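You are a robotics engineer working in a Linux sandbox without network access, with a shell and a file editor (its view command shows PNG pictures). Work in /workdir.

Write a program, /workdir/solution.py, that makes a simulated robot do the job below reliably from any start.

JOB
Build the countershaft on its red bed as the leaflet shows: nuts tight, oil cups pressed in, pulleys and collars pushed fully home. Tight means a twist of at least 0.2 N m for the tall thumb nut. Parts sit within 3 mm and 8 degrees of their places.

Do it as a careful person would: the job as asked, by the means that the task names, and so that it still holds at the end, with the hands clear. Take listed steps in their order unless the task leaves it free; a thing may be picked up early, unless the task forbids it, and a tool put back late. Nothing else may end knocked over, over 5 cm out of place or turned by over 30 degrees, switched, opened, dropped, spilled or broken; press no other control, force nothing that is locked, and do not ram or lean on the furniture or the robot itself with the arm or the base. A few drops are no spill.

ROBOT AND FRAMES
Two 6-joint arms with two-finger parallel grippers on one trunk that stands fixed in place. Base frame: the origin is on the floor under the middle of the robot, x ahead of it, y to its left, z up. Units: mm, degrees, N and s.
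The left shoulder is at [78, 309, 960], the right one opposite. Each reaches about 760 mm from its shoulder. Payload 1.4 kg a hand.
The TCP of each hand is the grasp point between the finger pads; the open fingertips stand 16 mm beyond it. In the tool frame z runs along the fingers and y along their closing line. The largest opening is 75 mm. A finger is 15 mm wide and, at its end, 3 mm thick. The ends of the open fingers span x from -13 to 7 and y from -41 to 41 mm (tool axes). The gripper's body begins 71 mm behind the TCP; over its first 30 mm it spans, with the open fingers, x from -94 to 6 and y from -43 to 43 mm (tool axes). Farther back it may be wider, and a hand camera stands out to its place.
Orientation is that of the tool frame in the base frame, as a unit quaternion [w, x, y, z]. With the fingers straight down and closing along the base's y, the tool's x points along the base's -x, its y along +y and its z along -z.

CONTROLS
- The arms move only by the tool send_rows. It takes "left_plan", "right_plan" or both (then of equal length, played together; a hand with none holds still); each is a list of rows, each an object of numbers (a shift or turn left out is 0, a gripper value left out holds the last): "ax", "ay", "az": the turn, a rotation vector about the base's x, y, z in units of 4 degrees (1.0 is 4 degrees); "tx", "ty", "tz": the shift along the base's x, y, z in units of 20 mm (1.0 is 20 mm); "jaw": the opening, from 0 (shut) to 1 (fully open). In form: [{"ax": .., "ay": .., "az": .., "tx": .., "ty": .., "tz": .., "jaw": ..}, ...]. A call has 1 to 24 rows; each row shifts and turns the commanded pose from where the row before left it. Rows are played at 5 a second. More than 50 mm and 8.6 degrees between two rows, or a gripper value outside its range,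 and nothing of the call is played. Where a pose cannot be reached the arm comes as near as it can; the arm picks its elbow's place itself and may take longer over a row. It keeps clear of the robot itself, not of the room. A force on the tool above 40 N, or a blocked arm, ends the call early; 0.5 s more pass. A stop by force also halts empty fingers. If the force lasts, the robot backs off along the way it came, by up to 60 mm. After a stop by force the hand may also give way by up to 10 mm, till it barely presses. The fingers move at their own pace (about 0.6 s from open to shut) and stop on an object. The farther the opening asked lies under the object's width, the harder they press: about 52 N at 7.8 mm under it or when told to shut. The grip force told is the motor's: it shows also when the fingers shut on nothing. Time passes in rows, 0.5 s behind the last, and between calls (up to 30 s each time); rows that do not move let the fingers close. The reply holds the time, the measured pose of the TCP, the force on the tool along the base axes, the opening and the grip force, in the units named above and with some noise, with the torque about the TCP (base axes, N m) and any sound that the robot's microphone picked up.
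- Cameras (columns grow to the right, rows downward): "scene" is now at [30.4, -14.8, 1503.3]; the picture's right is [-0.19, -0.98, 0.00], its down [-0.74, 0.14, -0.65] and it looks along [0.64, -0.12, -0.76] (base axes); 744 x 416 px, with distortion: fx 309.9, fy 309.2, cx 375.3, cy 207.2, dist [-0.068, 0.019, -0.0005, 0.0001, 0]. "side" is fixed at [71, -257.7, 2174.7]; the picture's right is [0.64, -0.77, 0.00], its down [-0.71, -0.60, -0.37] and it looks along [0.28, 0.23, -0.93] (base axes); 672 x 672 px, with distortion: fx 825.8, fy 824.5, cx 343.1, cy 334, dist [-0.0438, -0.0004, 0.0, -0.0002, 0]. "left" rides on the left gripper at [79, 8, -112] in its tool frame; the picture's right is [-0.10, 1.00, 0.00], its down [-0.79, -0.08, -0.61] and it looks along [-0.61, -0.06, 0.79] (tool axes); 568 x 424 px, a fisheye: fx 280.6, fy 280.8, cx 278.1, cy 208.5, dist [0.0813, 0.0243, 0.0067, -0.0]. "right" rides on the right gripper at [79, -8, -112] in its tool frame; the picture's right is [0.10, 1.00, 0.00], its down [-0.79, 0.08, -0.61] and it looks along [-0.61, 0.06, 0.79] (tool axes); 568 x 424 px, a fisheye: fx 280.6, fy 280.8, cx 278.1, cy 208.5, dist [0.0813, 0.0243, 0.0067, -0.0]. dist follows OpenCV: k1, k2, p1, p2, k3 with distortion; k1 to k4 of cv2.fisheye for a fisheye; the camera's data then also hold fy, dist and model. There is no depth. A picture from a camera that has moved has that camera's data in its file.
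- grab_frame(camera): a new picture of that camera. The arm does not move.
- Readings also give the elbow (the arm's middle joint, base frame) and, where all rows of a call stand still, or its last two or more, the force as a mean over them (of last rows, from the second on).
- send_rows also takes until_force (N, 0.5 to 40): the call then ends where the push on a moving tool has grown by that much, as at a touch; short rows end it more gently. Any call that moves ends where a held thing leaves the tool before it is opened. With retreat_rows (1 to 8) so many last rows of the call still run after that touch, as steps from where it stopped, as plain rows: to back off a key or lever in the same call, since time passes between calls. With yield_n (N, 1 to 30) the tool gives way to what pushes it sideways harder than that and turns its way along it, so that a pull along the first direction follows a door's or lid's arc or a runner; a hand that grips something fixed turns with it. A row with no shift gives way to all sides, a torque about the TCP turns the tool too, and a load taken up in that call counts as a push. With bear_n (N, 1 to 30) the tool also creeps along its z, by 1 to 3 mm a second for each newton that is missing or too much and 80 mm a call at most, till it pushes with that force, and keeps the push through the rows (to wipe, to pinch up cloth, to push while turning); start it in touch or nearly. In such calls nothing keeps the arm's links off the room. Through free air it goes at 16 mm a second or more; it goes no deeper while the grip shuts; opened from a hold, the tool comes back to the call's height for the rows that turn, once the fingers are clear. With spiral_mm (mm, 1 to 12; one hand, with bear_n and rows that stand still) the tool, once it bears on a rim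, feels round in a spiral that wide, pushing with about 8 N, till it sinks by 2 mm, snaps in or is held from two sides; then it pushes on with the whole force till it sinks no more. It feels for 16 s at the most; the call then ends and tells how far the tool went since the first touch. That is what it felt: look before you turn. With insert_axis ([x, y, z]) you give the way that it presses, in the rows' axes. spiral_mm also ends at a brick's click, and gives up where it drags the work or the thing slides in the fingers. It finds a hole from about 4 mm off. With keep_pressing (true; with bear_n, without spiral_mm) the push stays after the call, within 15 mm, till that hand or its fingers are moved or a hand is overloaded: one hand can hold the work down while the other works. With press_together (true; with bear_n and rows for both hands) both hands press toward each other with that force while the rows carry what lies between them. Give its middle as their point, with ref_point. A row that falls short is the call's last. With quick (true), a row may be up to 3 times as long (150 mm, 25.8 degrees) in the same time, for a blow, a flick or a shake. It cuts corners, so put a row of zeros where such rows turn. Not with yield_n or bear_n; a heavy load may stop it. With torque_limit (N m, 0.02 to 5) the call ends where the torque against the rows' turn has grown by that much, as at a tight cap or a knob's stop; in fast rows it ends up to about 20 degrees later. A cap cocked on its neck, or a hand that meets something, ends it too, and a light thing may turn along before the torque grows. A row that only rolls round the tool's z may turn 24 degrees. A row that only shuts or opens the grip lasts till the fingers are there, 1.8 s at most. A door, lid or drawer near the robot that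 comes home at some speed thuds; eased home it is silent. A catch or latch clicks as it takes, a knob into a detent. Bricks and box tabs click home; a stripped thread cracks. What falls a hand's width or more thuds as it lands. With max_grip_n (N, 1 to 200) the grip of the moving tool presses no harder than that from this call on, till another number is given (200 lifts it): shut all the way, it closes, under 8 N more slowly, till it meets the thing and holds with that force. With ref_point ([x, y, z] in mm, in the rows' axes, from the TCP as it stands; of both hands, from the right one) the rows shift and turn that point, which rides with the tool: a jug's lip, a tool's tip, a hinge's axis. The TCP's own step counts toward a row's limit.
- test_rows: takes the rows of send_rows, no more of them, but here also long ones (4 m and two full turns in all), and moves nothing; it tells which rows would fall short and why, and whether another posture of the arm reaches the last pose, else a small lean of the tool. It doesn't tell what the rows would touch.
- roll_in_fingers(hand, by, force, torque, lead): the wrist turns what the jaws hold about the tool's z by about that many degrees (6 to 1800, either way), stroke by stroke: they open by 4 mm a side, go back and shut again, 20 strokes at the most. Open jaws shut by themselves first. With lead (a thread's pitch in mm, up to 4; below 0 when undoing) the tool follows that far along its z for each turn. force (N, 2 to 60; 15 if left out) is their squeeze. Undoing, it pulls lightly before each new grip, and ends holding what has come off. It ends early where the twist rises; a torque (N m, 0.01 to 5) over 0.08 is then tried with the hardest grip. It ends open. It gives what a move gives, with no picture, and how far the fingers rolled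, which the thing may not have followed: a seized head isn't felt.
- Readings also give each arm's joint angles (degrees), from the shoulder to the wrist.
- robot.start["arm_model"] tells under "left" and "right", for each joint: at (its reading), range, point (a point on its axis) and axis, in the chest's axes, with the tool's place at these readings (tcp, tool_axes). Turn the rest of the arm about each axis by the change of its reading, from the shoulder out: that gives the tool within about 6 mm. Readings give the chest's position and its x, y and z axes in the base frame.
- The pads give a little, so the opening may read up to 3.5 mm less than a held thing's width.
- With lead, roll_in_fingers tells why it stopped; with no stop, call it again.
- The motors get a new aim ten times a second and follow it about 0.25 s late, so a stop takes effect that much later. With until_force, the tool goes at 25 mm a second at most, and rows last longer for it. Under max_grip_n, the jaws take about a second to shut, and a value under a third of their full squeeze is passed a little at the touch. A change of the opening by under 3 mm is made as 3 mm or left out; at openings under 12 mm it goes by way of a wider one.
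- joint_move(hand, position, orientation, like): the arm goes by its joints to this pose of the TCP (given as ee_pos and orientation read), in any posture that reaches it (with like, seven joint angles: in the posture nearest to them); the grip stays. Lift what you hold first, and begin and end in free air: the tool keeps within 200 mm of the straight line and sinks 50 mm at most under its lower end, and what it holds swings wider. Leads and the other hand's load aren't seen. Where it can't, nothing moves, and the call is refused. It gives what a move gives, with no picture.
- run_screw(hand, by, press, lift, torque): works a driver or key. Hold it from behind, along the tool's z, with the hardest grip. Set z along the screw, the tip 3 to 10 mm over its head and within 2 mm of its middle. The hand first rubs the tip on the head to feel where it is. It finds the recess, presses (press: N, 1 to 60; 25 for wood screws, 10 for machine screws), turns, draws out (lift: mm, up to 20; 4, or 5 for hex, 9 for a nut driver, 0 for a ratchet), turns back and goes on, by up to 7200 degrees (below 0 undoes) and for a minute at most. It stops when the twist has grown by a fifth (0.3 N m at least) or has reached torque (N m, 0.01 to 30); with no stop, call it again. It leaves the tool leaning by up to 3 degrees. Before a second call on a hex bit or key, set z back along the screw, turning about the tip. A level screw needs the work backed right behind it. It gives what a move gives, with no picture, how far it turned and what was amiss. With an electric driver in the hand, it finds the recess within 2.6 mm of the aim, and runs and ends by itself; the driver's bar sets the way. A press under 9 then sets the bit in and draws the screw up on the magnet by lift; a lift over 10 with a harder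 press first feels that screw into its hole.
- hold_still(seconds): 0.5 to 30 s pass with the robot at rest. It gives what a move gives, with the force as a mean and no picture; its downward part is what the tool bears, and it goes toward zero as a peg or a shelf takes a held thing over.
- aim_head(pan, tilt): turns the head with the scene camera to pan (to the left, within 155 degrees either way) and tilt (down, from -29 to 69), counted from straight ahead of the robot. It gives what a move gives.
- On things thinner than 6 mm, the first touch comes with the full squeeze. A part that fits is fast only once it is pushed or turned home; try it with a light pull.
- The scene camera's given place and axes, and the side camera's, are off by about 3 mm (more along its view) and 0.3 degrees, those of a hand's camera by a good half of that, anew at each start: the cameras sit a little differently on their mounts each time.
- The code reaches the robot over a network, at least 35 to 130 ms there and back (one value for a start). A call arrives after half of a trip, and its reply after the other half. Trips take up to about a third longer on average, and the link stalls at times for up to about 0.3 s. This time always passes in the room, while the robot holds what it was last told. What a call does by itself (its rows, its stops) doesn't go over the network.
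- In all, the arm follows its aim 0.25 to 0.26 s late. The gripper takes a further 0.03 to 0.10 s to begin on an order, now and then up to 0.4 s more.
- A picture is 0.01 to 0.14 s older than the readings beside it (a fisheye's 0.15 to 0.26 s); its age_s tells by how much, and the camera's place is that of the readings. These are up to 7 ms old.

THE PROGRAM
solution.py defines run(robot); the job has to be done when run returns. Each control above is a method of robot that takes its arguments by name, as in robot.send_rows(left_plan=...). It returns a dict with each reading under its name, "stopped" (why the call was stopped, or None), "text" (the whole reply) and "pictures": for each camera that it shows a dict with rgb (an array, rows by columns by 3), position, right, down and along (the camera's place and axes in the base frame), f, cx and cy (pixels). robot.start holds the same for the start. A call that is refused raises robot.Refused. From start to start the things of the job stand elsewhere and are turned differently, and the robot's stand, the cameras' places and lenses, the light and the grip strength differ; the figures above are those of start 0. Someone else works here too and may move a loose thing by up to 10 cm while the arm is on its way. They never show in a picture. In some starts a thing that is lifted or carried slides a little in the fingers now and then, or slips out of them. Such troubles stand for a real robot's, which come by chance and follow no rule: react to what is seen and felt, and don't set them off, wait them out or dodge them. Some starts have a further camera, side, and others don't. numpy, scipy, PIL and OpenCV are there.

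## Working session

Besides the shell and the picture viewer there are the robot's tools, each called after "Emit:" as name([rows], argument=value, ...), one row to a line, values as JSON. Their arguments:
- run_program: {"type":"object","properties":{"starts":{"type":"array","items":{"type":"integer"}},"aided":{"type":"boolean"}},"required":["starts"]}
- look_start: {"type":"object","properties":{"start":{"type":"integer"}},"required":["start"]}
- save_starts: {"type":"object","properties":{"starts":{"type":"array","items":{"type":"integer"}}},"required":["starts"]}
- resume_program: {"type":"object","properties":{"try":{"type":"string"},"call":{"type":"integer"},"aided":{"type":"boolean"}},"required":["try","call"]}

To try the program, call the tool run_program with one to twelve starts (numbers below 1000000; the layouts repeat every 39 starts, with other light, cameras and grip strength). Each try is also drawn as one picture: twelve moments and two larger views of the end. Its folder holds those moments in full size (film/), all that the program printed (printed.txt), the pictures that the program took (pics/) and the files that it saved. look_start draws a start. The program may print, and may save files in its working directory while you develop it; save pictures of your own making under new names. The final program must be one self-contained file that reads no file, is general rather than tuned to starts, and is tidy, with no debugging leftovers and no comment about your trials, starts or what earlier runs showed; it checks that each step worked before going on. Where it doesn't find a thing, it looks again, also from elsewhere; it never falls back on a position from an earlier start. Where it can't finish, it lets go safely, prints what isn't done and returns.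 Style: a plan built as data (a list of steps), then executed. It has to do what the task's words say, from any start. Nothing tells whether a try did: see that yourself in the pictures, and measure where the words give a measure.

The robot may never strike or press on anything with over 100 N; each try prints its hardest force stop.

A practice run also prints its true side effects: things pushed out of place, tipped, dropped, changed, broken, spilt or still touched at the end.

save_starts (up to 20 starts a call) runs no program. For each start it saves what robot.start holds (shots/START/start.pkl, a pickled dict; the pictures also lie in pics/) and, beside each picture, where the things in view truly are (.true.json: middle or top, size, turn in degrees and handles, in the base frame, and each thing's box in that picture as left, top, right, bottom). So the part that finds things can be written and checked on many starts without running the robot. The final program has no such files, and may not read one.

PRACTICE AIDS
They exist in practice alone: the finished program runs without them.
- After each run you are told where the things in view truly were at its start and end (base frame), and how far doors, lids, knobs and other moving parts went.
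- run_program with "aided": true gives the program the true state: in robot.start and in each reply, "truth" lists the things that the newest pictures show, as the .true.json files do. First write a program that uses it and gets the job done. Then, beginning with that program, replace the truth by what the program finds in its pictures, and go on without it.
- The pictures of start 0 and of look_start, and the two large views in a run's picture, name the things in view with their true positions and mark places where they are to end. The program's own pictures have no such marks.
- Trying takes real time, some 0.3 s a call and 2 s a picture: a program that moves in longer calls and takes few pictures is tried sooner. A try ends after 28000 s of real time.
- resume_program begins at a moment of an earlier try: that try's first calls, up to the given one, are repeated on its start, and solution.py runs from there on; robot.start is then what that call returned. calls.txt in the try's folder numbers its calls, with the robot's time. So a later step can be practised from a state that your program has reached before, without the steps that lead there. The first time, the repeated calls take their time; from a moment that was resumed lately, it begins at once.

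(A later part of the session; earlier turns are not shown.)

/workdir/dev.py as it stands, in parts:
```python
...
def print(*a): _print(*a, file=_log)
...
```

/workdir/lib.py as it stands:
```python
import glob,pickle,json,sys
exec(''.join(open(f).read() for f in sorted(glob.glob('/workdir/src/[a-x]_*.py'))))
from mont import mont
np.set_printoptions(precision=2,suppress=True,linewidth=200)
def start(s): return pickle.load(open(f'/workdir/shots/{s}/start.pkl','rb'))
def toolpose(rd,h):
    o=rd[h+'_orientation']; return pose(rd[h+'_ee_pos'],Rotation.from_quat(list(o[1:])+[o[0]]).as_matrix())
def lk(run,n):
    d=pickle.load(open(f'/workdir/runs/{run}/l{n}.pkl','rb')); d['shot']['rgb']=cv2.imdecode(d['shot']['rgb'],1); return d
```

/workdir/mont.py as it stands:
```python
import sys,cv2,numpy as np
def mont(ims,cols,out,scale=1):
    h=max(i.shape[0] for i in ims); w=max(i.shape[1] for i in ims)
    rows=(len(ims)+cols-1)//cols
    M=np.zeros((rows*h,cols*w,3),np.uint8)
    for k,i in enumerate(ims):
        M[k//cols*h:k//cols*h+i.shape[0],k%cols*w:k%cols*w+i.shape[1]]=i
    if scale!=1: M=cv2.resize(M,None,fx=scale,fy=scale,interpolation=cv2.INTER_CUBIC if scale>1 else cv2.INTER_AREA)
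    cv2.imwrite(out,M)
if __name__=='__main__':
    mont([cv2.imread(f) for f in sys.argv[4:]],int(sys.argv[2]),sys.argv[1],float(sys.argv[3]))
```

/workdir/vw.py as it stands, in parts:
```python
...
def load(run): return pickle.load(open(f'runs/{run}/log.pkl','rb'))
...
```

```bash
cd /workdir && sed -n '/look 146/,$p' runs/030_start22/log.txt | grep -v -E "^    (cand)|furniture|CHECKPOINT t|cannot reach" | cut -c1-210 | head -40; echo; echo ==== 2; sed -n '/== left oil cup/,$p' runs/030_start2/log.txt | grep -v -E "furniture|CHECKPOINT t|cand (bed|tray|rest)|fit (True|False)" | cut -c1-200 | head -170
```

```text
  look 146 c697 l m0.75 d [ 0.1 -1.8  1.1 -0.5 -0.1 -0.2] p -0.7
    grip 0.47 0.48 [ 2.3  0.1 -3.6 -0.  -1.8 -0. ]
    held 0.47 [ 0.1 -0.  -0.1 -0.2  0.1 -0.2] true-est [-1.1 -0.6  0.3] 37
  air 5.7 [ 0.86 -0.3   0.78] [ 0.47 -0.16  0.04]
  look 147 c702 l m0.66 d [-0.3  2.2 -0.1  0.4 -0.1  0.3] p 1.0
    held 0.19 [ 0.3  0.3 -0.1  0.2 -0.1  0.1] true-est [-1.4 -0.9 -0.1] 37
  peck 5 -0.8 [-1.43  0.49 -0.17] part [14.78 47.53 -0.14  0.7   0.14  0.18]
  air 4.2 [-0.9   0.31  1.11] [-0.53  0.19  0.43]
  look 148 c708 l m0.68 d [-0.4  0.9  0.3  0.2 -0.   0.2] p 1.0
    held 0.19 [10.4  2.6  1.4  0.3 -0.1  0.1] true-est [-11.8  -3.9  -2.3] 37
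  peck 6 5.4 [ 6.9  -2.39  2.9 ] part [25.16 50.54  2.98  0.55 -0.49  0.63]
  T countershaft bed [ 0.  0. 46.] 0.0 0
  T bearing shell [-1.8 54.4 57. ] 0.0 8
  T bearing shell [ 1.4 54.4 74. ] 0.0 172
  T bearing cap [ 0.4 54.1 79. ] 0.0 0
  T bearing shell [  0.2 -56.   57. ] 0.0 2
  T bearing shell [ -0.7 -56.3  74. ] 0.0 178
  T bearing cap [ -0.7 -56.3  79. ] 0.0 0
  T stepped countershaft [-0.3 -2.2 65. ] 0.0 16
  T brass spacer ring [ -1.9 125.2  66. ] 0.0 37
  T vee pulley [-177.8  261.4   41. ] 20.0 1
  T black stop collar [-97.7 290.   27. ] 20.0 1
  T flanged belt pulley [ -16.1 -352.5   39. ] 19.0 1
  T black stop collar [  79.4 -319.6   27. ] 19.0 2
  T tall thumb nut [-30.4 -56.   92. ] -4.0 0
  T tall thumb nut [29.8 54.7 92. ] -2.0 0
  T oil cup [  0.4  54.1 101. ] 15.0 0

==== 2
== left oil cup left score -5.4 [622.58 284.06 768.8 ] z [ 0.6  -0.23 -0.77] [ 0.59 -0.27 -0.77] stop None c 723 t 1396.2
  look 140 c727 l m0.73 d [ 0.7 -0.6 -0.7  0.  -0.1  0.1] p 1.0
  found 0.52 [ 0.4 -0.3  0.   0.  -0.1 -0. ] 0.5 [ 0.8 -0.5 -0.   0.  -0.   2.9]
  look 141 c729 l m0.64 d [-1.9  1.6  0.3  0.1  0.   0.3] p 1.0
  take oil cup True [ 0.9  0.4  0.5  0.  -0.3  0. ] c 730
  look 142 c732 l m0.68 d [ 0.9 -0.5 -0.1 -0.1 -0.1 -0.1] p 1.0
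  opening 15.9 53.9 off [-0.1  0.8 -0.7 -0.2 -0.1 -0. ]
    held 0.28 [ 0.2 -0.1  0.   0.   0.1  0. ] true-est [ 0.3 -0.7  1.1] 2
  look 143 c734 l m0.68 d [ 1.2 -1.1 -0.2  0.   0.1 -0.3] p 1.0
    grip 0.4 0.38 [-2.   0.   0.8  0.   1.3 -0. ]
    held 0.40 [-0.1  0.3  0.4  0.5  0.5 -0. ] true-est [-1.1  0.2  0.8] 2
  look 144 c737 l m0.73 d [-1.5  0.7  0.1  0.1  0.1  0.1] p 1.0
    grip 0.45 0.39 [ 3.8 -0.1 -1.1 -0.   0.4  0. ]
    held 0.45 [-0.  -0.  -0.1 -0.  -0.1 -0. ] true-est [-0.4  0.2  0.5] 2
  air 2.6 [-0.1   0.24  0.  ] [0. 0. 0.]
  look 145 c741 l m0.71 d [ 0.7 -0.2  0.3 -0.1 -0.2  0. ] p 1.0
    held 0.40 [-0.1 -0.  -0.   0.   0.   0. ] true-est [-0.6  0.2  0.3] 2
  peck 0 -5.5 [ 0.89 -0.52  0.  ] part [ 0.89 -0.52  2.01  0.25 -0.25  0.17]
  press 10 [-0.02 -0.03  1.99  0.31 -0.08  0.33] [2.2, 0.9, 8.5]
  press 15 [-1.37  1.12  0.94  0.56  0.24  0.39] [-0.3, 0.4, 15.7]
   ! send_rows ['heard: snap']
  press 20 [-2.33  2.26 -1.72  0.81  0.48  0.48] [-0.1, 2.0, 19.4]
  look 146 c748 l m0.71 d [-0.6  0.   0.5  0.1  0.  -0.1] p -1.0
  gauge oil cup 0.64 0.63 [ 0.06 -0.52  0.72  0.06  0.4   0.02]
CHECKPOINT s11 call 748 clock 1432.2 real 3536
== right oil cup right score -6.2 [ 622.77 -216.42  768.8 ] z [ 0.71 -0.   -0.71] [ 0.71  0.07 -0.71] stop None c 748 t 1432.2
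  look 147 c752 r m0.65 d [-0.6  1.   0.5  0.1 -0.2 -0.2] p 1.0
  found 0.54 [-0.6 -0.  -0.  -0.  -0.  -0.1] 0.5 [ 1.5  0.  -0.1 -0.  -0.  -9.1]
  look 148 c754 r m0.62 d [ 1.   0.2 -0.1  0.   0.   0.2] p -1.0
  take oil cup True [-0.5  0.3 -0.5  0.1  0.1  0. ] c 755
  look 149 c757 r m0.66 d [ 0.1 -0.7 -0.2 -0.   0.   0. ] p -1.0
  opening 16.1 53.9 off [ 1.7  1.  -0.1 -0.2  0.3  0.1]
    held 0.37 [ 0.6  0.2  0.1  0.  -0.  -0. ] true-est [-14.9 -67.   -2.1] 2
  look 150 c759 r m0.69 d [-0.3  0.8  0.2 -0.1  0.1  0. ] p -0.9
    grip 0.41 0.36 [ 0.2  0.1  0.9  0.   9.2 -0. ]
    held 0.41 [ 0.4  0.3  0.2  0.3 -1.  -0. ] true-est [-16.  -67.3 -31.2] 1
  look 151 c762 r m0.71 d [ 0.  -1.2  0.2  0.   0.  -0. ] p 1.0
    grip 0.42 0.42 [ 2.9  0.1 -0.7  0.  -3.  -0. ]
    held 0.42 [-0.   0.1  0.   0.  -0.  -0. ] true-est [ -4.    6.3 -49. ] 0
  air 3.4 [-0.34 -0.13 -0.  ] [0. 0. 0.]
  look 152 c766 r m0.71 d [ 0.2  0.1 -0.2  0.  -0.  -0. ] p 1.0
    held 0.32 [ 0.   0.   0.1  0.  -0.1  0. ] true-est [ -0.3  -0.2 -23. ] 0
  peck 0 -5.3 [ 0.7  -0.36  0.  ] part [ 0.69 -0.37  2.16 -0.18 -0.27 -0.28]
  press 10 [-0.24  1.03  0.99  0.06 -0.09 -0.04] [1.5, -0.6, 11.7]
   ! send_rows ['heard: snap']
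  press 15 [-1.97  1.02 -1.46 -0.04  0.32  0.07] [1.0, 0.3, 12.1]
  look 153 c772 r m0.71 d [-0.4  0.1 -0.   0.   0.1  0.1] p 1.0
  gauge oil cup 0.59 0.63 [ 0.03  0.14  0.97 -0.41  0.75  0.  ]
CHECKPOINT s12 call 772 clock 1466.4 real 3616
  look 154 c775 r m0.71 d [ 0.6 -0.2  0.4 -0.  -0.2  0. ] p 1.0
  look 155 c779 r m0.69 d [-0.3  0.6 -0.5 -0.1  0.1 -0. ] p -1.0
  look 156 c783 r m0.76 d [ 0.9 -0.1  0.8  0.1 -0.1 -0. ] p 1.0
  look 157 c786 l m0.71 d [ 0.4  0.5 -0.3 -0.1  0.1  0.1] p 1.0
  look 158 c789 l m0.71 d [-0.3 -0.4 -0.5 -0.   0.1 -0.1] p 1.0
    cand vee pulley 1.07 [671.9 110.1 835. ] [0. 0. 1.] 0 
    cand vee pulley 1.02 [669.7 109.6 835. ] [ 0. -0.  1.] 0 
    cand vee pulley 1.0 [677.8 109.3 832.1] [-0.04 -0.11  0.99] 0.07 
    cand vee pulley 0.99 [678.8 109.6 832.1] [-0.06  0.02  1.  ] 0.07 
    cand vee pulley 0.81 [671.2 107.7 815.6] [-0.  1. -0.] 0 
    cand vee pulley 0.75 [672.  106.2 816.1] [ 0.14  0.99 -0.01] 0.07 
  look 159 c791 l m0.73 d [-0.1  0.4 -0.2  0.1 -0.1  0.2] p -1.0
    cand vee pulley 0.94 [671.9 110.1 835. ] [0. 0. 1.] 0 
    cand vee pulley 0.91 [669.7 109.6 835. ] [ 0. -0.  1.] 0 
    cand vee pulley 0.88 [676.6 108.2 831.4] [0.05 0.01 1.  ] 0.07 
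    cand vee pulley 0.87 [671.  112.2 833.6] [-0.06 -0.04  1.  ] 0.07 
    cand vee pulley 0.64 [676.4 105.8 816.4] [ 0.14  0.99 -0.09] 0.07 
    cand vee pulley 0.59 [671.2 107.7 815.6] [-0.  1. -0.] 0 
  look 160 c794 l m0.73 d [ 1.3 -0.   0.8 -0.1 -0.1 -0.1] p 1.0
  look 161 c797 r m0.70 d [-0.7 -0.1 -0.4 -0.   0.2 -0. ] p 1.0
  look 162 c799 r m0.75 d [ 1.  -0.  -0.5 -0.  -0.1 -0.1] p 0.7
  look 163 c801 r m0.87 d [ 0.1  1.   0.6 -0.  -0.1  0.1] p 1.0
  look 164 c804 l m0.78 d [ 1.  -0.5  0.   0.  -0.3 -0. ] p 1.0
  look 165 c806 l m0.74 d [-1.5 -0.9 -0.7 -0.   0.4 -0.2] p -1.0
  look 166 c808 l m0.80 d [-1.  -1.   0.1  0.  -0.   0.2] p -1.0
    cand vee pulley 0.8 [570.4 380.6 769.1] [0. 0. 1.] 0 
    cand vee pulley 0.79 [569.3 380.9 769.1] [ 0. -0.  1.] 0 
    cand vee pulley 0.79 [562.1 373.1 775.5] [0.06 0.02 1.  ] 0.07 
    cand vee pulley 0.79 [563.5 373.5 774.3] [-0.06  0.01  1.  ] 0.07 
  look 167 c810 l m0.91 d [ 1.6  1.1 -0.3 -0.  -0.2 -0. ] p -1.0
    cand spacer 1.48 [471.4 351.4 764.8] [0. 0. 1.] 0 taken
    cand spacer 1.48 [471.4 351.4 764.8] [0. 0. 1.] 0 
    cand spacer 1.44 [471.5 351.2 764.4] [-0.    0.03  1.  ] 0.07 
    cand spacer 1.28 [471.3 352.  765.4] [ 0.04 -0.08  1.  ] 0.07 
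    cand spacer 1.16 [472.6 338.6 755.5] [-0.08  0.97 -0.25] 0.07 
    cand vee pulley 0.69 [569.3 380.9 769.1] [ 0. -0.  1.] 0 
    cand vee pulley 0.63 [570.4 380.6 769.1] [0. 0. 1.] 0 
    cand vee pulley 0.27 [567.9 382.8 767.3] [-0.03 -0.    1.  ] 0.07 
    cand vee pulley 0.27 [569.5 382.6 767.7] [-0.1  0.   1. ] 0.07 
  look 168 c812 l m0.74 d [-0.4  0.7  0.5  0.1 -0.  -0.1] p 1.0
  look 169 c815 r m0.80 d [ 1.3  0.5 -0.2  0.1 -0.2 -0.2] p 1.0
  look 170 c817 r m0.76 d [-1.  -1.4  0.5 -0.1 -0.   0.1] p 0.5
    cand vee pulley 0.59 [378.4 -40.2 769.1] [-0. -0.  1.] 0 
    cand vee pulley 0.52 [379.8 -42.2 768.2] [-0.1  -0.03  0.99] 0.07 
  look 171 c819 r m0.73 d [-1.3 -0.2  0.2 -0.1  0.2 -0.1] p -1.0
    cand vee pulley 0.62 [378.4 -40.2 769.1] [-0. -0.  1.] 0 
    cand vee pulley 0.54 [378.9 -40.3 769. ] [0.01 0.04 1.  ] 0.07 
  look 172 c821 r m0.71 d [-0.8 -0.  -1.7 -0.   0.1 -0. ] p -1.0
  look 173 c824 r m0.67 d [ 0.1 -0.6 -1.  -0.1  0.2  0.1] p 1.0
    cand vee pulley 1.19 [696.6 -29.  835. ] [-0.  0.  1.] 0 taken
    cand vee pulley 1.17 [684.5  75.6 830. ] [-0.   -0.14  0.99] 0.07 
    cand vee pulley 1.15 [697.5 -27.2 834. ] [-0.09  0.13  0.99] 0.07 
    cand vee pulley 1.14 [688.2 -26.7 835. ] [0. 0. 1.] 0 
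    cand vee pulley 1.14 [678.1  73.2 835. ] [0. 0. 1.] 0 
    cand vee pulley 1.11 [684.2  74.8 829.7] [ 0.01 -0.18  0.98] 0.07 
    cand vee pulley 1.1 [678.7  74.5 835. ] [ 0. -0.  1.] 0 
    cand vee pulley 1.03 [691.5  -3.6 815.7] [-0.  1.  0.] 0 
    cand vee pulley 1.0 [694.6  -4.3 815.7] [-0.04  0.99 -0.14] 0.07 
== left spacer left score -3.7 [471.42 351.43 764.77] z [-0.   -0.17 -0.98] [ 0.36 -0.14 -0.92] stop None c 824 t 1573.0
  look 174 c827 l m0.85 d [ 1.7 -1.1  0.2 -0.2 -0.2  0. ] p 1.0
  found 0.63 [-0.  -0.  -0.   0.   0.  -0.2] 0.63 [-0.  -0.  -0.   0.   0.  -0.2]
  look 175 c829 l m0.79 d [-0.2  0.1  0.2  0.1  0.1 -0. ] p 1.0
  take spacer True [ 1.   0.9  0.7  0.   0.  -0.1] c 830
  look 176 c832 l m0.77 d [ 0.9  0.3 -0.  -0.  -0.  -0. ] p 0.7
left spacer: the fingers missed the spacer
  look 177 c840 l m0.79 d [ 0.7  0.5  0.2  0.2  0.  -0.2] p 1.0
  look 178 c842 l m0.90 d [-1.9 -0.1 -0.5 -0.3  0.2  0. ] p 1.0
    cand spacer 1.47 [471.9 351.8 764.8] [-0. -0.  1.] 0 taken
    cand spacer 1.47 [471.8 351.8 764.8] [-0. -0.  1.] 0 
    cand spacer 1.46 [471.9 352.2 764.8] [ 0. -0.  1.] 0 
    cand spacer 1.44 [471.7 352.  764.8] [-0.  0.  1.] 0 
    cand spacer 1.41 [471.6 352.  764.9] [0.02 0.01 1.  ] 0.07 
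== left spacer left score -4.0 [471.87 351.77 764.77] z [-0. -0. -1.] [ 0.5   0.05 -0.86] stop None c 842 t 1607.3
  look 179 c845 l m0.87 d [ 1.9 -0.3 -0.3 -0.3 -0.3 -0.2] p 1.0
  found 0.78 [-0.1 -0.1 -0.   0.  -0.  -0.4] 0.78 [-0.1 -0.1 -0.   0.  -0.  -0.4]
  look 180 c847 l m0.84 d [-0.6 -0.4  0.2  0.2  0.1 -0. ] p 1.0
  take spacer True [ 0.3 -0.7  0.3 -0.1 -0.2  0. ] c 850
  look 181 c852 l m0.84 d [ 0.3  0.  -0.2  0.1 -0.1 -0. ] p 1.0
  opening 24.6 53.8 off [-0.8 -0.2 -0.3 -0.1 -0.2 -0.1]
    held 0.69 [-0.1 -0.2 -0.  -0.1 -0.   0. ] true-est [-0.6  0.3  0.2] 1
  look 182 c854 l m0.88 d [-0.   0.1  0.1 -0.2  0.   0. ] p 0.8
    grip 0.71 0.71 [ 0.1 -0.  -0.7  0.   1.8 -0. ]
    held 0.71 [-0.   0.  -0.3  1.1 -0.  -0. ] true-est [-0.1 -0.1  0.9] 1
  look 183 c858 l m0.83 d [-2.1  0.  -1.5 -0.1  0.2  0. ] p 1.0
    grip 0.73 0.73 [-0.  -0.   0.1  0.   0.  -0. ]
    held 0.73 [-0. -0.  0.  0.  0.  0.] true-est [-0.4  0.5  0.4] 31
  air 4.3 [-0.32 -0.03 -0.41] [0. 0. 0.]
  look 184 c863 l m0.78 d [0.2 1.2 0.5 0.4 0.1 0.2] p 1.0
    held 0.73 [-0.  -0.  -0.   0.1  0.   0. ] true-est [-0.8  0.4  0.5] 31
  peck 0 -1.8 [-1.11 -0.11  0.02] part [-5.9  48.43  0.1   0.85  0.61  0.  ]
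  air 4.2 [0.89 0.09 0.11] [0. 0. 0.]
  look 185 c869 l m0.78 d [-0.2  0.1 -0.2  0.2 -0.   0.1] p 1.0
    held 0.71 [ 0.  -0.  -0.1 -0.  -0.   0. ] true-est [-0.8  0.3  0.9] 31
  peck 1 -1.9 [-1.08 -0.11 -0.44] part [-5.84 48.34 -0.34  0.67  0.69 -0.1 ]
  look 186 c871 l m0.84 d [-0.6 -1.1  0.2 -0.4 -0.1 -0.1] p -1.0
    grip 0.57 0.47 [-1.3  0.   1.7  0.  -3.7  0. ]
    held 0.57 [ 0.1 -0.1 -0.2 -0.1 -0.  -0.1] true-est [ 0.2 -1.1  0.3] 31
  air 5.0 [2.49 0.23 3.83] [0.5  0.05 0.04]
  look 187 c874 l m0.87 d [ 0.4 -0.1  0.  -0.1 -0.  -0.1] p -1.0
    grip 0.25 0.25 [-5.  -1.9 -9.9 -0.1 17.6  1.7]
    held 0.25 [-0.  -0.9  0.1 -0.  -0.  -0. ] true-est [ 0.1 -0.2  0.4] 31
left spacer: the spacer has shifted too far in the fingers
  look 188 c878 l m0.86 d [ 1.9  0.   0.3  0.3 -0.2  0. ] p 1.0
  look 189 c893 l m0.00 d [0. 0. 0. 0. 0. 0.] p 1.0
left spacer: no hand can take the spacer to its place
left spacer: no hand can take the spacer to its place
left spacer: no hand can take the spacer to its place
left spacer: no hand can take the spacer to its place
left spacer: no hand can take the spacer to its place
left spacer: no hand can take the spacer to its place
  T countershaft bed [ 0.  0. 46.] 0.0 0
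  T bearing shell [ 1.7 54.1 57. ] 0.0 7
  T bearing shell [-0.3 54.3 74. ] 0.0 173
  T bearing cap [ 0.7 54.2 79. ] 0.0 0
  T bearing shell [  1.2 -55.4  57. ] 0.0 8
  T bearing shell [ -1.9 -56.1  74. ] 0.0 172
  T bearing cap [ -0.9 -56.2  79. ] 0.0 0
  T stepped countershaft [ 0.9 -1.1 65. ] 0.0 30
  T brass spacer ring [-121.1  330.5   20. ] 174.0 103
  T vee pulley [-35.3 333.5  41. ] -6.0 2
  T black stop collar [ 49.2 324.6  27. ] -6.0 0
```

```bash
cd /workdir && cat off.py && cat plancheck.py | head -60 && cat > t4.py <<'EOF'
import pickle, numpy as np, glob, sys
np.set_printoptions(precision=2, suppress=True, linewidth=200)
for run, looks in (('030_start22', range(141,149)), ('030_start1', range(119,128))):
    for n in looks:
        d = pickle.load(open(f'runs/{run}/l{n}.pkl','rb'))
        e = lambda T: np.abs(T[:3,:3] @ T[:3,:3].T - np.eye(3)).max()
        print(run, n, 'held %.1e' % (e(d['held'][1]) if d['held'] else 0), 'things %.1e' % max(e(t[1]) for t in d['things']), 'tool %.1e mount %.1e' % (e(d['tool']), e(d['mount'])))
for run in ('030_start1','030_start2','030_start22','030_start25'):
    last=None
    for n in range(1,200):
        try: d = pickle.load(open(f'runs/{run}/l{n}.pkl','rb'))
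        except FileNotFoundError: break
        s = [(round(x['centre'][1]/50), round(x['centre'][2]), x['tilt']) for x in d['truth'] if 'shell' in x['name'] and 790 < x['centre'][2] < 818 and x['centre'][0] > 560]
        if s and s != last and len(s) >= len(last or []): print(run, n, d['held'] and d['held'][0], s); last = s
EOF
python3 t4.py
```

```text
from lib import *
class Fake:
    def __init__(s,n): s.start=start(n); s.n=0
def truth_of(n):
    d=json.load(open(f'/workdir/shots/{n}/pics/000_scene.true.json')); return d['things'] if isinstance(d,dict) else d
BEDS=np.load('/workdir/beds.npy')
TRAYL=[]
for y, s in ((212, 1), (-152, -1)):
    TRAYL += [('lower shell', 465, y, 773.9), ('upper shell', 530, y, 752), ('cap', 615, y, 752), ('nut', 465, y + 68 * s, 752), ('nut', 530, y + 68 * s, 752), ('oil cup', 615, y + 68 * s, 754)]
TRAYL += [('spacer', 464.5, 348, 765.2), ('vee pulley', 550.6, 348, 781), ('collar', 635.5, 348, 766.4), ('flanged pulley', 499.2, -288, 778.8), ('collar', 600.3, -288, 766.4)]
from off import *
import time,builtins
def scene(n):
    b=Bench(Fake(n)); b.robot.clock=0; x,y,w=BEDS[n]
    bed=b.placed['bed']=Thing('bed',shift(x,y,740)@turn(z=w),STILL)
    t=[t for t in truth_of(n) if 'stepped' in t['name']][0]; S=lambda z:shift(*t['centre'][:2],z)@turn(z=t['yaw']+90)
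    b.things=[bed,Thing('shaft',S(773.9),STILL),Thing('rest',S(740),STILL),Thing('tray',shift(570,280,740),STILL),Thing('tray',shift(570,-220,740),STILL)]
    for k,*p in TRAYL:
        kind=k.replace('lower ','').replace('upper ',''); T=shift(*p)@turn(y=180*('upper' in k)); b.things.append(Thing(kind,T,STILL))
        h=KINDS[kind].kit['upper' in k][2]
        if h: b.holders.append(Thing(h,shift(*p[:2],751.5)))
    return b
def tilt(T): return np.degrees(np.arccos(-T[2,2]))
def place(b,step,r):
    r.thing.T=Seat(b,step).at(); b.placed[step.name]=r.thing; b.busy=r.arm
if __name__=='__main__':
  for n in [int(x) for x in sys.argv[1:]] or [0,1,5,18,22,25]:
    b=scene(n); out=[]; t0=time.time()
    for step in PLAN:
        seat=Seat(b,step)
        for _ in range(3):
            r=choose_route(b,seat,0); E=seat.at()@r.hold.T; P=r.start@r.hold.T
            o='%s %s%s %.0f t%d/%d%s'%(step.kind[:3],r.arm.hand[0],'*' if (r.thing.middle[1]-30)*r.arm.side<-60 else '',r.score,tilt(P),tilt(E),'^' if E[2,0]>.1 else '')
            if r.stop is None: break
            out.append(o+' STOP %s'%r.stop[:3,3].round()); r.thing.T=r.stop
        place(b,step,r)
        if step.kind=='nut': a,h,f,l=widest_sweep(b,seat); o+=' sw%s%d/%d'%(a.hand[0],tilt(h),f-l)
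        if step.put in (slide_on,set_cup):
            op,pk=pokes(step.kind); c,p=map(np.array,zip(*pk)); o+=' pk%.1f'%max((rate(b,a,seat.at()@p,op,1,[pose(-20*seat.way)],r.thing)-c).max() for a in b.arms.values())
        out.append(o)
    print(n,BEDS[n],'%.0fs'%(time.time()-t0),' | '.join(out))
030_start22 141 held 0.0e+00 things 7.3e-04 tool 1.6e-07 mount 8.4e-05
030_start22 142 held 7.0e-06 things 3.7e-04 tool 1.6e-07 mount 8.4e-05
030_start22 143 held 5.1e-05 things 3.7e-04 tool 1.5e-07 mount 8.4e-05
030_start22 144 held 3.6e-04 things 4.9e-04 tool 1.5e-07 mount 8.4e-05
030_start22 145 held 2.5e-03 things 6.1e-04 tool 1.5e-07 mount 8.4e-05
030_start22 146 held 1.8e-02 things 7.3e-04 tool 1.5e-07 mount 8.4e-05
030_start22 147 held 1.3e-01 things 8.5e-04 tool 1.5e-07 mount 8.4e-05
030_start22 148 held 1.5e+00 things 9.7e-04 tool 1.5e-07 mount 8.4e-05
030_start1 119 held 0.0e+00 things 2.5e-03 tool 1.5e-07 mount 1.2e-04
030_start1 120 held 1.0e-05 things 1.2e-06 tool 1.6e-07 mount 1.2e-04
030_start1 121 held 7.3e-05 things 1.2e-06 tool 1.6e-07 mount 1.2e-04
030_start1 122 held 5.1e-04 things 1.2e-06 tool 1.6e-07 mount 1.2e-04
030_start1 123 held 3.6e-03 things 1.3e-06 tool 1.6e-07 mount 1.2e-04
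030_start1 124 held 2.6e-02 things 1.3e-06 tool 1.6e-07 mount 1.2e-04
030_start1 125 held 2.0e-01 things 1.3e-06 tool 1.6e-07 mount 1.2e-04
030_start1 126 held 3.7e+00 things 1.4e-06 tool 1.5e-07 mount 1.2e-04
030_start1 127 held 0.0e+00 things 6.4e+00 tool 1.6e-07 mount 1.2e-04
030_start1 14 shell [(2, 797, 1)]
030_start1 15 None [(2, 797, 0)]
030_start1 21 shell [(2, 797, 2), (0, 797, 0)]
030_start1 22 None [(2, 797, 4), (0, 797, 1)]
030_start1 28 shaft [(2, 797, 7), (0, 797, 7)]
030_start1 29 None [(2, 797, 8), (0, 797, 8)]
030_start1 35 shell [(2, 797, 5), (2, 816, 179), (0, 797, 7)]
030_start1 36 None [(2, 797, 5), (2, 814, 175), (0, 797, 7)]
030_start1 42 shell [(2, 797, 5), (2, 814, 175), (0, 797, 3), (-1, 815, 179)]
030_start1 43 None [(2, 797, 6), (2, 814, 174), (0, 797, 1), (0, 814, 179)]
030_start1 49 cap [(2, 797, 6), (2, 814, 174), (0, 797, 2), (0, 814, 178)]
030_start1 50 None [(2, 797, 7), (2, 814, 173), (0, 797, 3), (0, 814, 177)]
030_start1 56 cap [(2, 797, 7), (2, 814, 173), (0, 797, 4), (-1, 814, 176)]
030_start1 57 None [(2, 797, 7), (2, 814, 173), (0, 797, 5), (-1, 814, 175)]
030_start1 65 None [(2, 797, 8), (2, 814, 172), (0, 797, 7), (-1, 814, 173)]
030_start1 66 None [(2, 797, 8), (2, 814, 172), (0, 797, 8), (-1, 814, 172)]
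030_start2 14 shell [(2, 797, 1)]
030_start2 15 None [(1, 797, 2)]
030_start2 21 shell [(1, 797, 3), (-1, 797, 1)]
030_start2 22 None [(1, 797, 5), (-1, 797, 1)]
030_start2 25 None [(2, 797, 5), (-1, 797, 1)]
030_start2 28 shell [(1, 797, 7), (-1, 801, 0)]
030_start2 29 None [(1, 797, 7), (-1, 797, 0)]
030_start2 35 shell [(1, 797, 7), (-1, 801, 0)]
030_start2 36 None [(1, 797, 7), (-1, 797, 0)]
030_start2 40 shaft [(1, 797, 7), (-1, 797, 1)]
030_start2 42 shaft [(1, 797, 8), (-1, 797, 5)]
030_start2 43 shaft [(1, 797, 8), (-1, 797, 7)]
030_start2 44 None [(1, 797, 7), (-1, 797, 7)]
030_start2 50 shell [(1, 797, 6), (2, 816, 179), (-1, 797, 7)]
030_start2 51 None [(1, 797, 1), (2, 815, 180), (-1, 797, 7)]
030_start2 57 shell [(1, 797, 1), (2, 817, 171), (-1, 797, 7)]
030_start2 58 None [(1, 797, 1), (1, 814, 179), (-1, 797, 7)]
030_start2 64 shell [(1, 797, 1), (1, 814, 179), (-1, 797, 1), (-1, 815, 180)]
030_start2 65 None [(1, 797, 3), (1, 814, 177), (-1, 797, 1), (-1, 814, 179)]
030_start2 71 cap [(1, 797, 4), (1, 814, 176), (-1, 797, 3), (-1, 814, 177)]
030_start2 78 cap [(1, 797, 4), (1, 814, 176), (-1, 797, 4), (-1, 814, 176)]
030_start2 79 None [(1, 797, 5), (1, 814, 175), (-1, 797, 4), (-1, 814, 176)]
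030_start2 85 nut [(1, 797, 5), (1, 814, 175), (-1, 797, 5), (-1, 814, 175)]
030_start2 87 None [(1, 797, 6), (1, 814, 174), (-1, 797, 5), (-1, 814, 175)]
030_start2 88 None [(1, 797, 7), (1, 814, 173), (-1, 797, 7), (-1, 814, 173)]
030_start2 90 None [(1, 797, 8), (1, 814, 172), (-1, 797, 8), (-1, 814, 172)]
030_start2 132 None [(1, 797, 8), (1, 814, 172), (-1, 797, 7), (-1, 814, 173)]
030_start2 135 None [(1, 797, 8), (1, 814, 172), (-1, 797, 7), (-1, 814, 172)]
030_start2 137 None [(1, 797, 8), (1, 814, 172), (-1, 797, 8), (-1, 814, 172)]
030_start2 186 spacer [(1, 797, 7), (1, 814, 173), (-1, 797, 8), (-1, 814, 172)]
030_start22 14 shell [(2, 799, 0)]
030_start22 15 None [(2, 797, 1)]
030_start22 21 shell [(2, 797, 3), (0, 797, 0)]
030_start22 22 None [(2, 797, 4), (0, 797, 1)]
030_start22 28 shaft [(2, 797, 19), (0, 797, 4)]
030_start22 29 None [(2, 798, 22), (0, 797, 6)]
030_start22 35 shell [(2, 797, 1), (2, 815, 180), (0, 797, 6)]
030_start22 36 None [(2, 797, 0), (2, 814, 180), (0, 797, 7)]
030_start22 42 shell [(2, 797, 0), (2, 814, 180), (0, 797, 4), (0, 816, 180)]
030_start22 43 None [(2, 797, 1), (2, 814, 179), (0, 797, 2), (0, 814, 178)]
030_start22 48 cap [(2, 797, 1), (2, 814, 179), (0, 797, 3), (0, 814, 177)]
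030_start22 50 None [(2, 797, 2), (2, 814, 178), (0, 797, 4), (0, 814, 176)]
030_start22 56 cap [(2, 797, 2), (2, 814, 178), (0, 797, 5), (0, 814, 175)]
030_start22 57 None [(2, 797, 4), (2, 814, 176), (0, 797, 2), (0, 814, 178)]
030_start22 63 nut [(2, 797, 5), (2, 814, 175), (0, 797, 2), (0, 814, 178)]
030_start22 64 None [(2, 797, 5), (2, 814, 175), (0, 797, 1), (0, 814, 179)]
030_start22 65 None [(2, 797, 6), (2, 814, 174), (0, 797, 1), (0, 814, 179)]
030_start22 66 None [(2, 797, 7), (2, 814, 173), (0, 797, 1), (0, 814, 179)]
030_start22 81 None [(2, 797, 7), (2, 814, 173), (0, 797, 2), (0, 814, 178)]
030_start22 147 spacer [(2, 797, 8), (2, 814, 172), (0, 797, 2), (0, 814, 178)]
030_start25 14 shell [(2, 802, 0)]
030_start25 15 None [(2, 797, 2)]
```

```bash
cd /workdir && sed -n '/== right lower shell/,/CHECKPOINT s3/p' runs/030_start2/log.txt | grep -E "gauge|peck|laid|==|not seated|take|opening" | cut -c1-200; python3 - <<'EOF'
import pickle,cv2,numpy as np
ims=[]
for run,n in (('030_start25',20),('030_start25',11),('030_start2',176)):
    d=pickle.load(open(f'/workdir/runs/{run}/l{n}.pkl','rb'))
    im=cv2.imdecode(d['shot']['rgb'],1)[:,:,::-1]
    cv2.imwrite(f'/workdir/v/a{len(ims)}.jpg',cv2.resize(im[:290][::-1,::-1],None,fx=3,fy=3,interpolation=cv2.INTER_CUBIC)); ims.append(1)
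    print(run,n,d['opening'],[(x['name'],x['centre'],x['tilt']) for x in d['truth'] if 'shell' in x['name'] or 'spacer' in x['name']])
EOF
python3 mont.py v/m.jpg 2 0.5 v/a0.jpg v/a1.jpg runs/030_start2/o22.jpg runs/030_start2/o176.jpg runs/030_start2/o51.jpg runs/030_start2/o184.jpg
```

```text
== right lower shell right score -5.7 [ 472.39 -148.62  764.65] z [ 0.67 -0.   -0.74] [ 0.67  0.07 -0.74] stop None c 49 t 86.3
  take shell True [-1.1  0.1 -0.   0.2 -0.3  0.2] c 58
  opening 34.5 53.9 off [ 1.   0.4 -0.9 -0.3 -0.2 -0.1]
  peck 1 -10.5 [ 0.36 -0.37  0.  ] part [ 0.36 -0.37 -0.27  0.03  0.45  0.09]
  laid [ 0.16 -0.59 -1.2   0.04  0.47  0.05]
  gauge shell 0.67 0.76 [-0.25  0.15 -0.1   0.16 17.66 -0.01]
right lower shell: the shell is not seated
    cand bed 1.57 [628.7  23.2 786. ] [ 0. -0.  1.] 0 taken
    cand tray 1.67 [ 576.7 -219.1  745.8] [ 0. -0.  1.] 0 taken
    cand tray 1.66 [577.  285.7 745.8] [0. 0. 1.] 0 taken
    cand rest 1.29 [498.9  32.6 753.3] [-0. -0.  1.] 0 taken
== right lower shell right score -8.4 [629.   -31.61 797.56] z [ 0.63  0.06 -0.77] [ 0.83  0.08 -0.54] stop None c 81 t 135.0
  take shell True [ 0.4  0.8  0.1  0.1 -0.1 -0. ] c 87
  opening 34.5 53.8 off [ 0.4  0.5  0.4  0.1  0.  -0.1]
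  peck 2 -7.2 [ 0.44 -0.02  0.  ] part [ 0.44 -0.02  2.97  0.1   0.03 -0.07]
  laid [ 0.97  0.84 -0.87  0.18 -0.19  0.01]
  gauge shell 0.67 0.75 [ 0.07 -0.04 -0.11  0.02 18.81  0.07]
right lower shell: the shell is not seated
    cand bed 1.56 [628.7  23.2 786. ] [ 0. -0.  1.] 0 taken
    cand tray 1.66 [ 576.7 -219.2  745.8] [ 0. -0.  1.] 0 taken
    cand tray 1.65 [577.1 285.6 745.8] [0. 0. 1.] 0 taken
    cand rest 1.3 [498.9  32.9 753.3] [-0.  0.  1.] 0 taken
== right lower shell right score -8.2 [629.05 -31.63 797.61] z [ 0.62  0.06 -0.79] [ 0.83  0.08 -0.54] stop None c 113 t 182.5
  take shell True [-1.1 -0.4  0.1 -0.   0.  -0.2] c 125
  opening 34.5 54.2 off [ 0.2 -0.  -1.7  0.1  0.1  0.1]
  peck 2 -7.4 [ 0.93  0.17 -0.  ] part [ 0.93  0.17  2.81  0.14  0.06 -0.06]
  laid [ 1.39  0.45 -0.37  0.27 -0.26 -0.04]
  gauge shell 0.7 0.66 [-0.06  0.11 -0.05 -0.14  0.12  0.06]
== shaft left score -4.8 [499.62  33.62 773.92] z [ 0.21 -0.22 -0.95] [ 0.64 -0.2  -0.74] stop None c 146 t 225.8
  take shaft True [ 0.1  1.  -0.4  0.1 -0.2  0. ] c 157
  opening 23.2 53.8 off [ 1.1 -0.1  0.6 -0.2  0.1  0.1]
  peck 1 -1.9 [-0.41 -2.27  0.  ] part [-0.41 -2.27  5.07 -0.38  0.51  0.76]
  peck 2 -7.2 [ 0.31 -0.74  0.  ] part [ 0.31 -0.74 -0.23  0.21  0.49  0.22]
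  laid [-0.29 -0.48 -0.34  0.29  0.59  0.16]
  gauge shaft 0.72 0.72 [ 0.38 -1.11 -0.54 -0.25 -0.34 -0.18]
== left upper shell left score -5.3 [537.3  215.71 760.25] z [ 0.63 -0.   -0.78] [ 0.63  0.06 -0.78] stop None c 181 t 277.1
  take shell True [-1.4 -0.2 -0.  -0.1  0.3  0.2] c 189
  opening 34.5 53.0 off [ 1.3 -0.2 -0.7 -0.   0.3 -0.3]
  peck 0 -5.4 [-0.3   1.04 -0.  ] part [-0.45  2.53  0.92  0.24  0.07  0.38]
  laid [ 0.75  1.71  0.34  0.03 -0.02 -0.49]
  gauge shell 0.61 0.71 [-0.07  1.67 -0.22  0.39 22.05  0.34]
left upper shell: the shell is not seated
    cand bed 1.46 [627.9  23.  786. ] [-0. -0.  1.] 0 taken
    cand tray 1.67 [577.3 285.5 745.8] [ 0. -0.  1.] 0 taken
    cand tray 1.66 [ 576.7 -219.2  745.8] [ 0. -0.  1.] 0 taken
    cand rest 1.63 [498.7  32.3 753.3] [-0. -0.  1.] 0 taken
== left upper shell left score -8.9 [624.57  80.5  814.33] z [ 0.65  0.06 -0.76] [ 0.89  0.09 -0.45] stop None c 225 t 333.9
  take shell True [ 0.1 -0.2  0.   0.  -0.3 -0.2] c 233
  opening 34.5 54.6 off [-0.3 -0.  -0.3  0.1 -0.3  0.3]
  peck 2 -6.5 [-0.51 -0.01  0.  ] part [-0.66  1.48 -0.25  0.16  0.38  0.38]
  laid [1.5  0.18 1.03 0.04 0.6  0.03]
  gauge shell 0.69 0.71 [ 0.07 -0.1   0.4  -0.76 -0.88  0.35]
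030_start25 20 34.7 [('bearing shell', [603.0, 84.0, 797.0], 2), ('bearing shell', [528.0, 242.0, 761.0], 180), ('bearing shell', [670.0, -27.0, 819.0], 1), ('bearing shell', [533.0, -157.0, 761.0], 180), ('brass spacer ring', [465.0, 348.0, 765.0], 2)]
030_start25 11 34.7 [('bearing shell', [465.0, 210.0, 765.0], 0), ('bearing shell', [528.0, 242.0, 761.0], 180), ('bearing shell', [468.0, -156.0, 765.0], 0), ('bearing shell', [533.0, -157.0, 761.0], 180), ('brass spacer ring', [465.0, 348.0, 765.0], 2)]
030_start2 176 31.1 [('bearing shell', [615.0, 74.0, 797.0], 8), ('bearing shell', [613.0, 74.0, 814.0], 172), ('bearing shell', [626.0, -35.0, 797.0], 8), ('bearing shell', [623.0, -36.0, 814.0], 172), ('brass spacer ring', [464.0, 348.0, 765.0], 2)]
```

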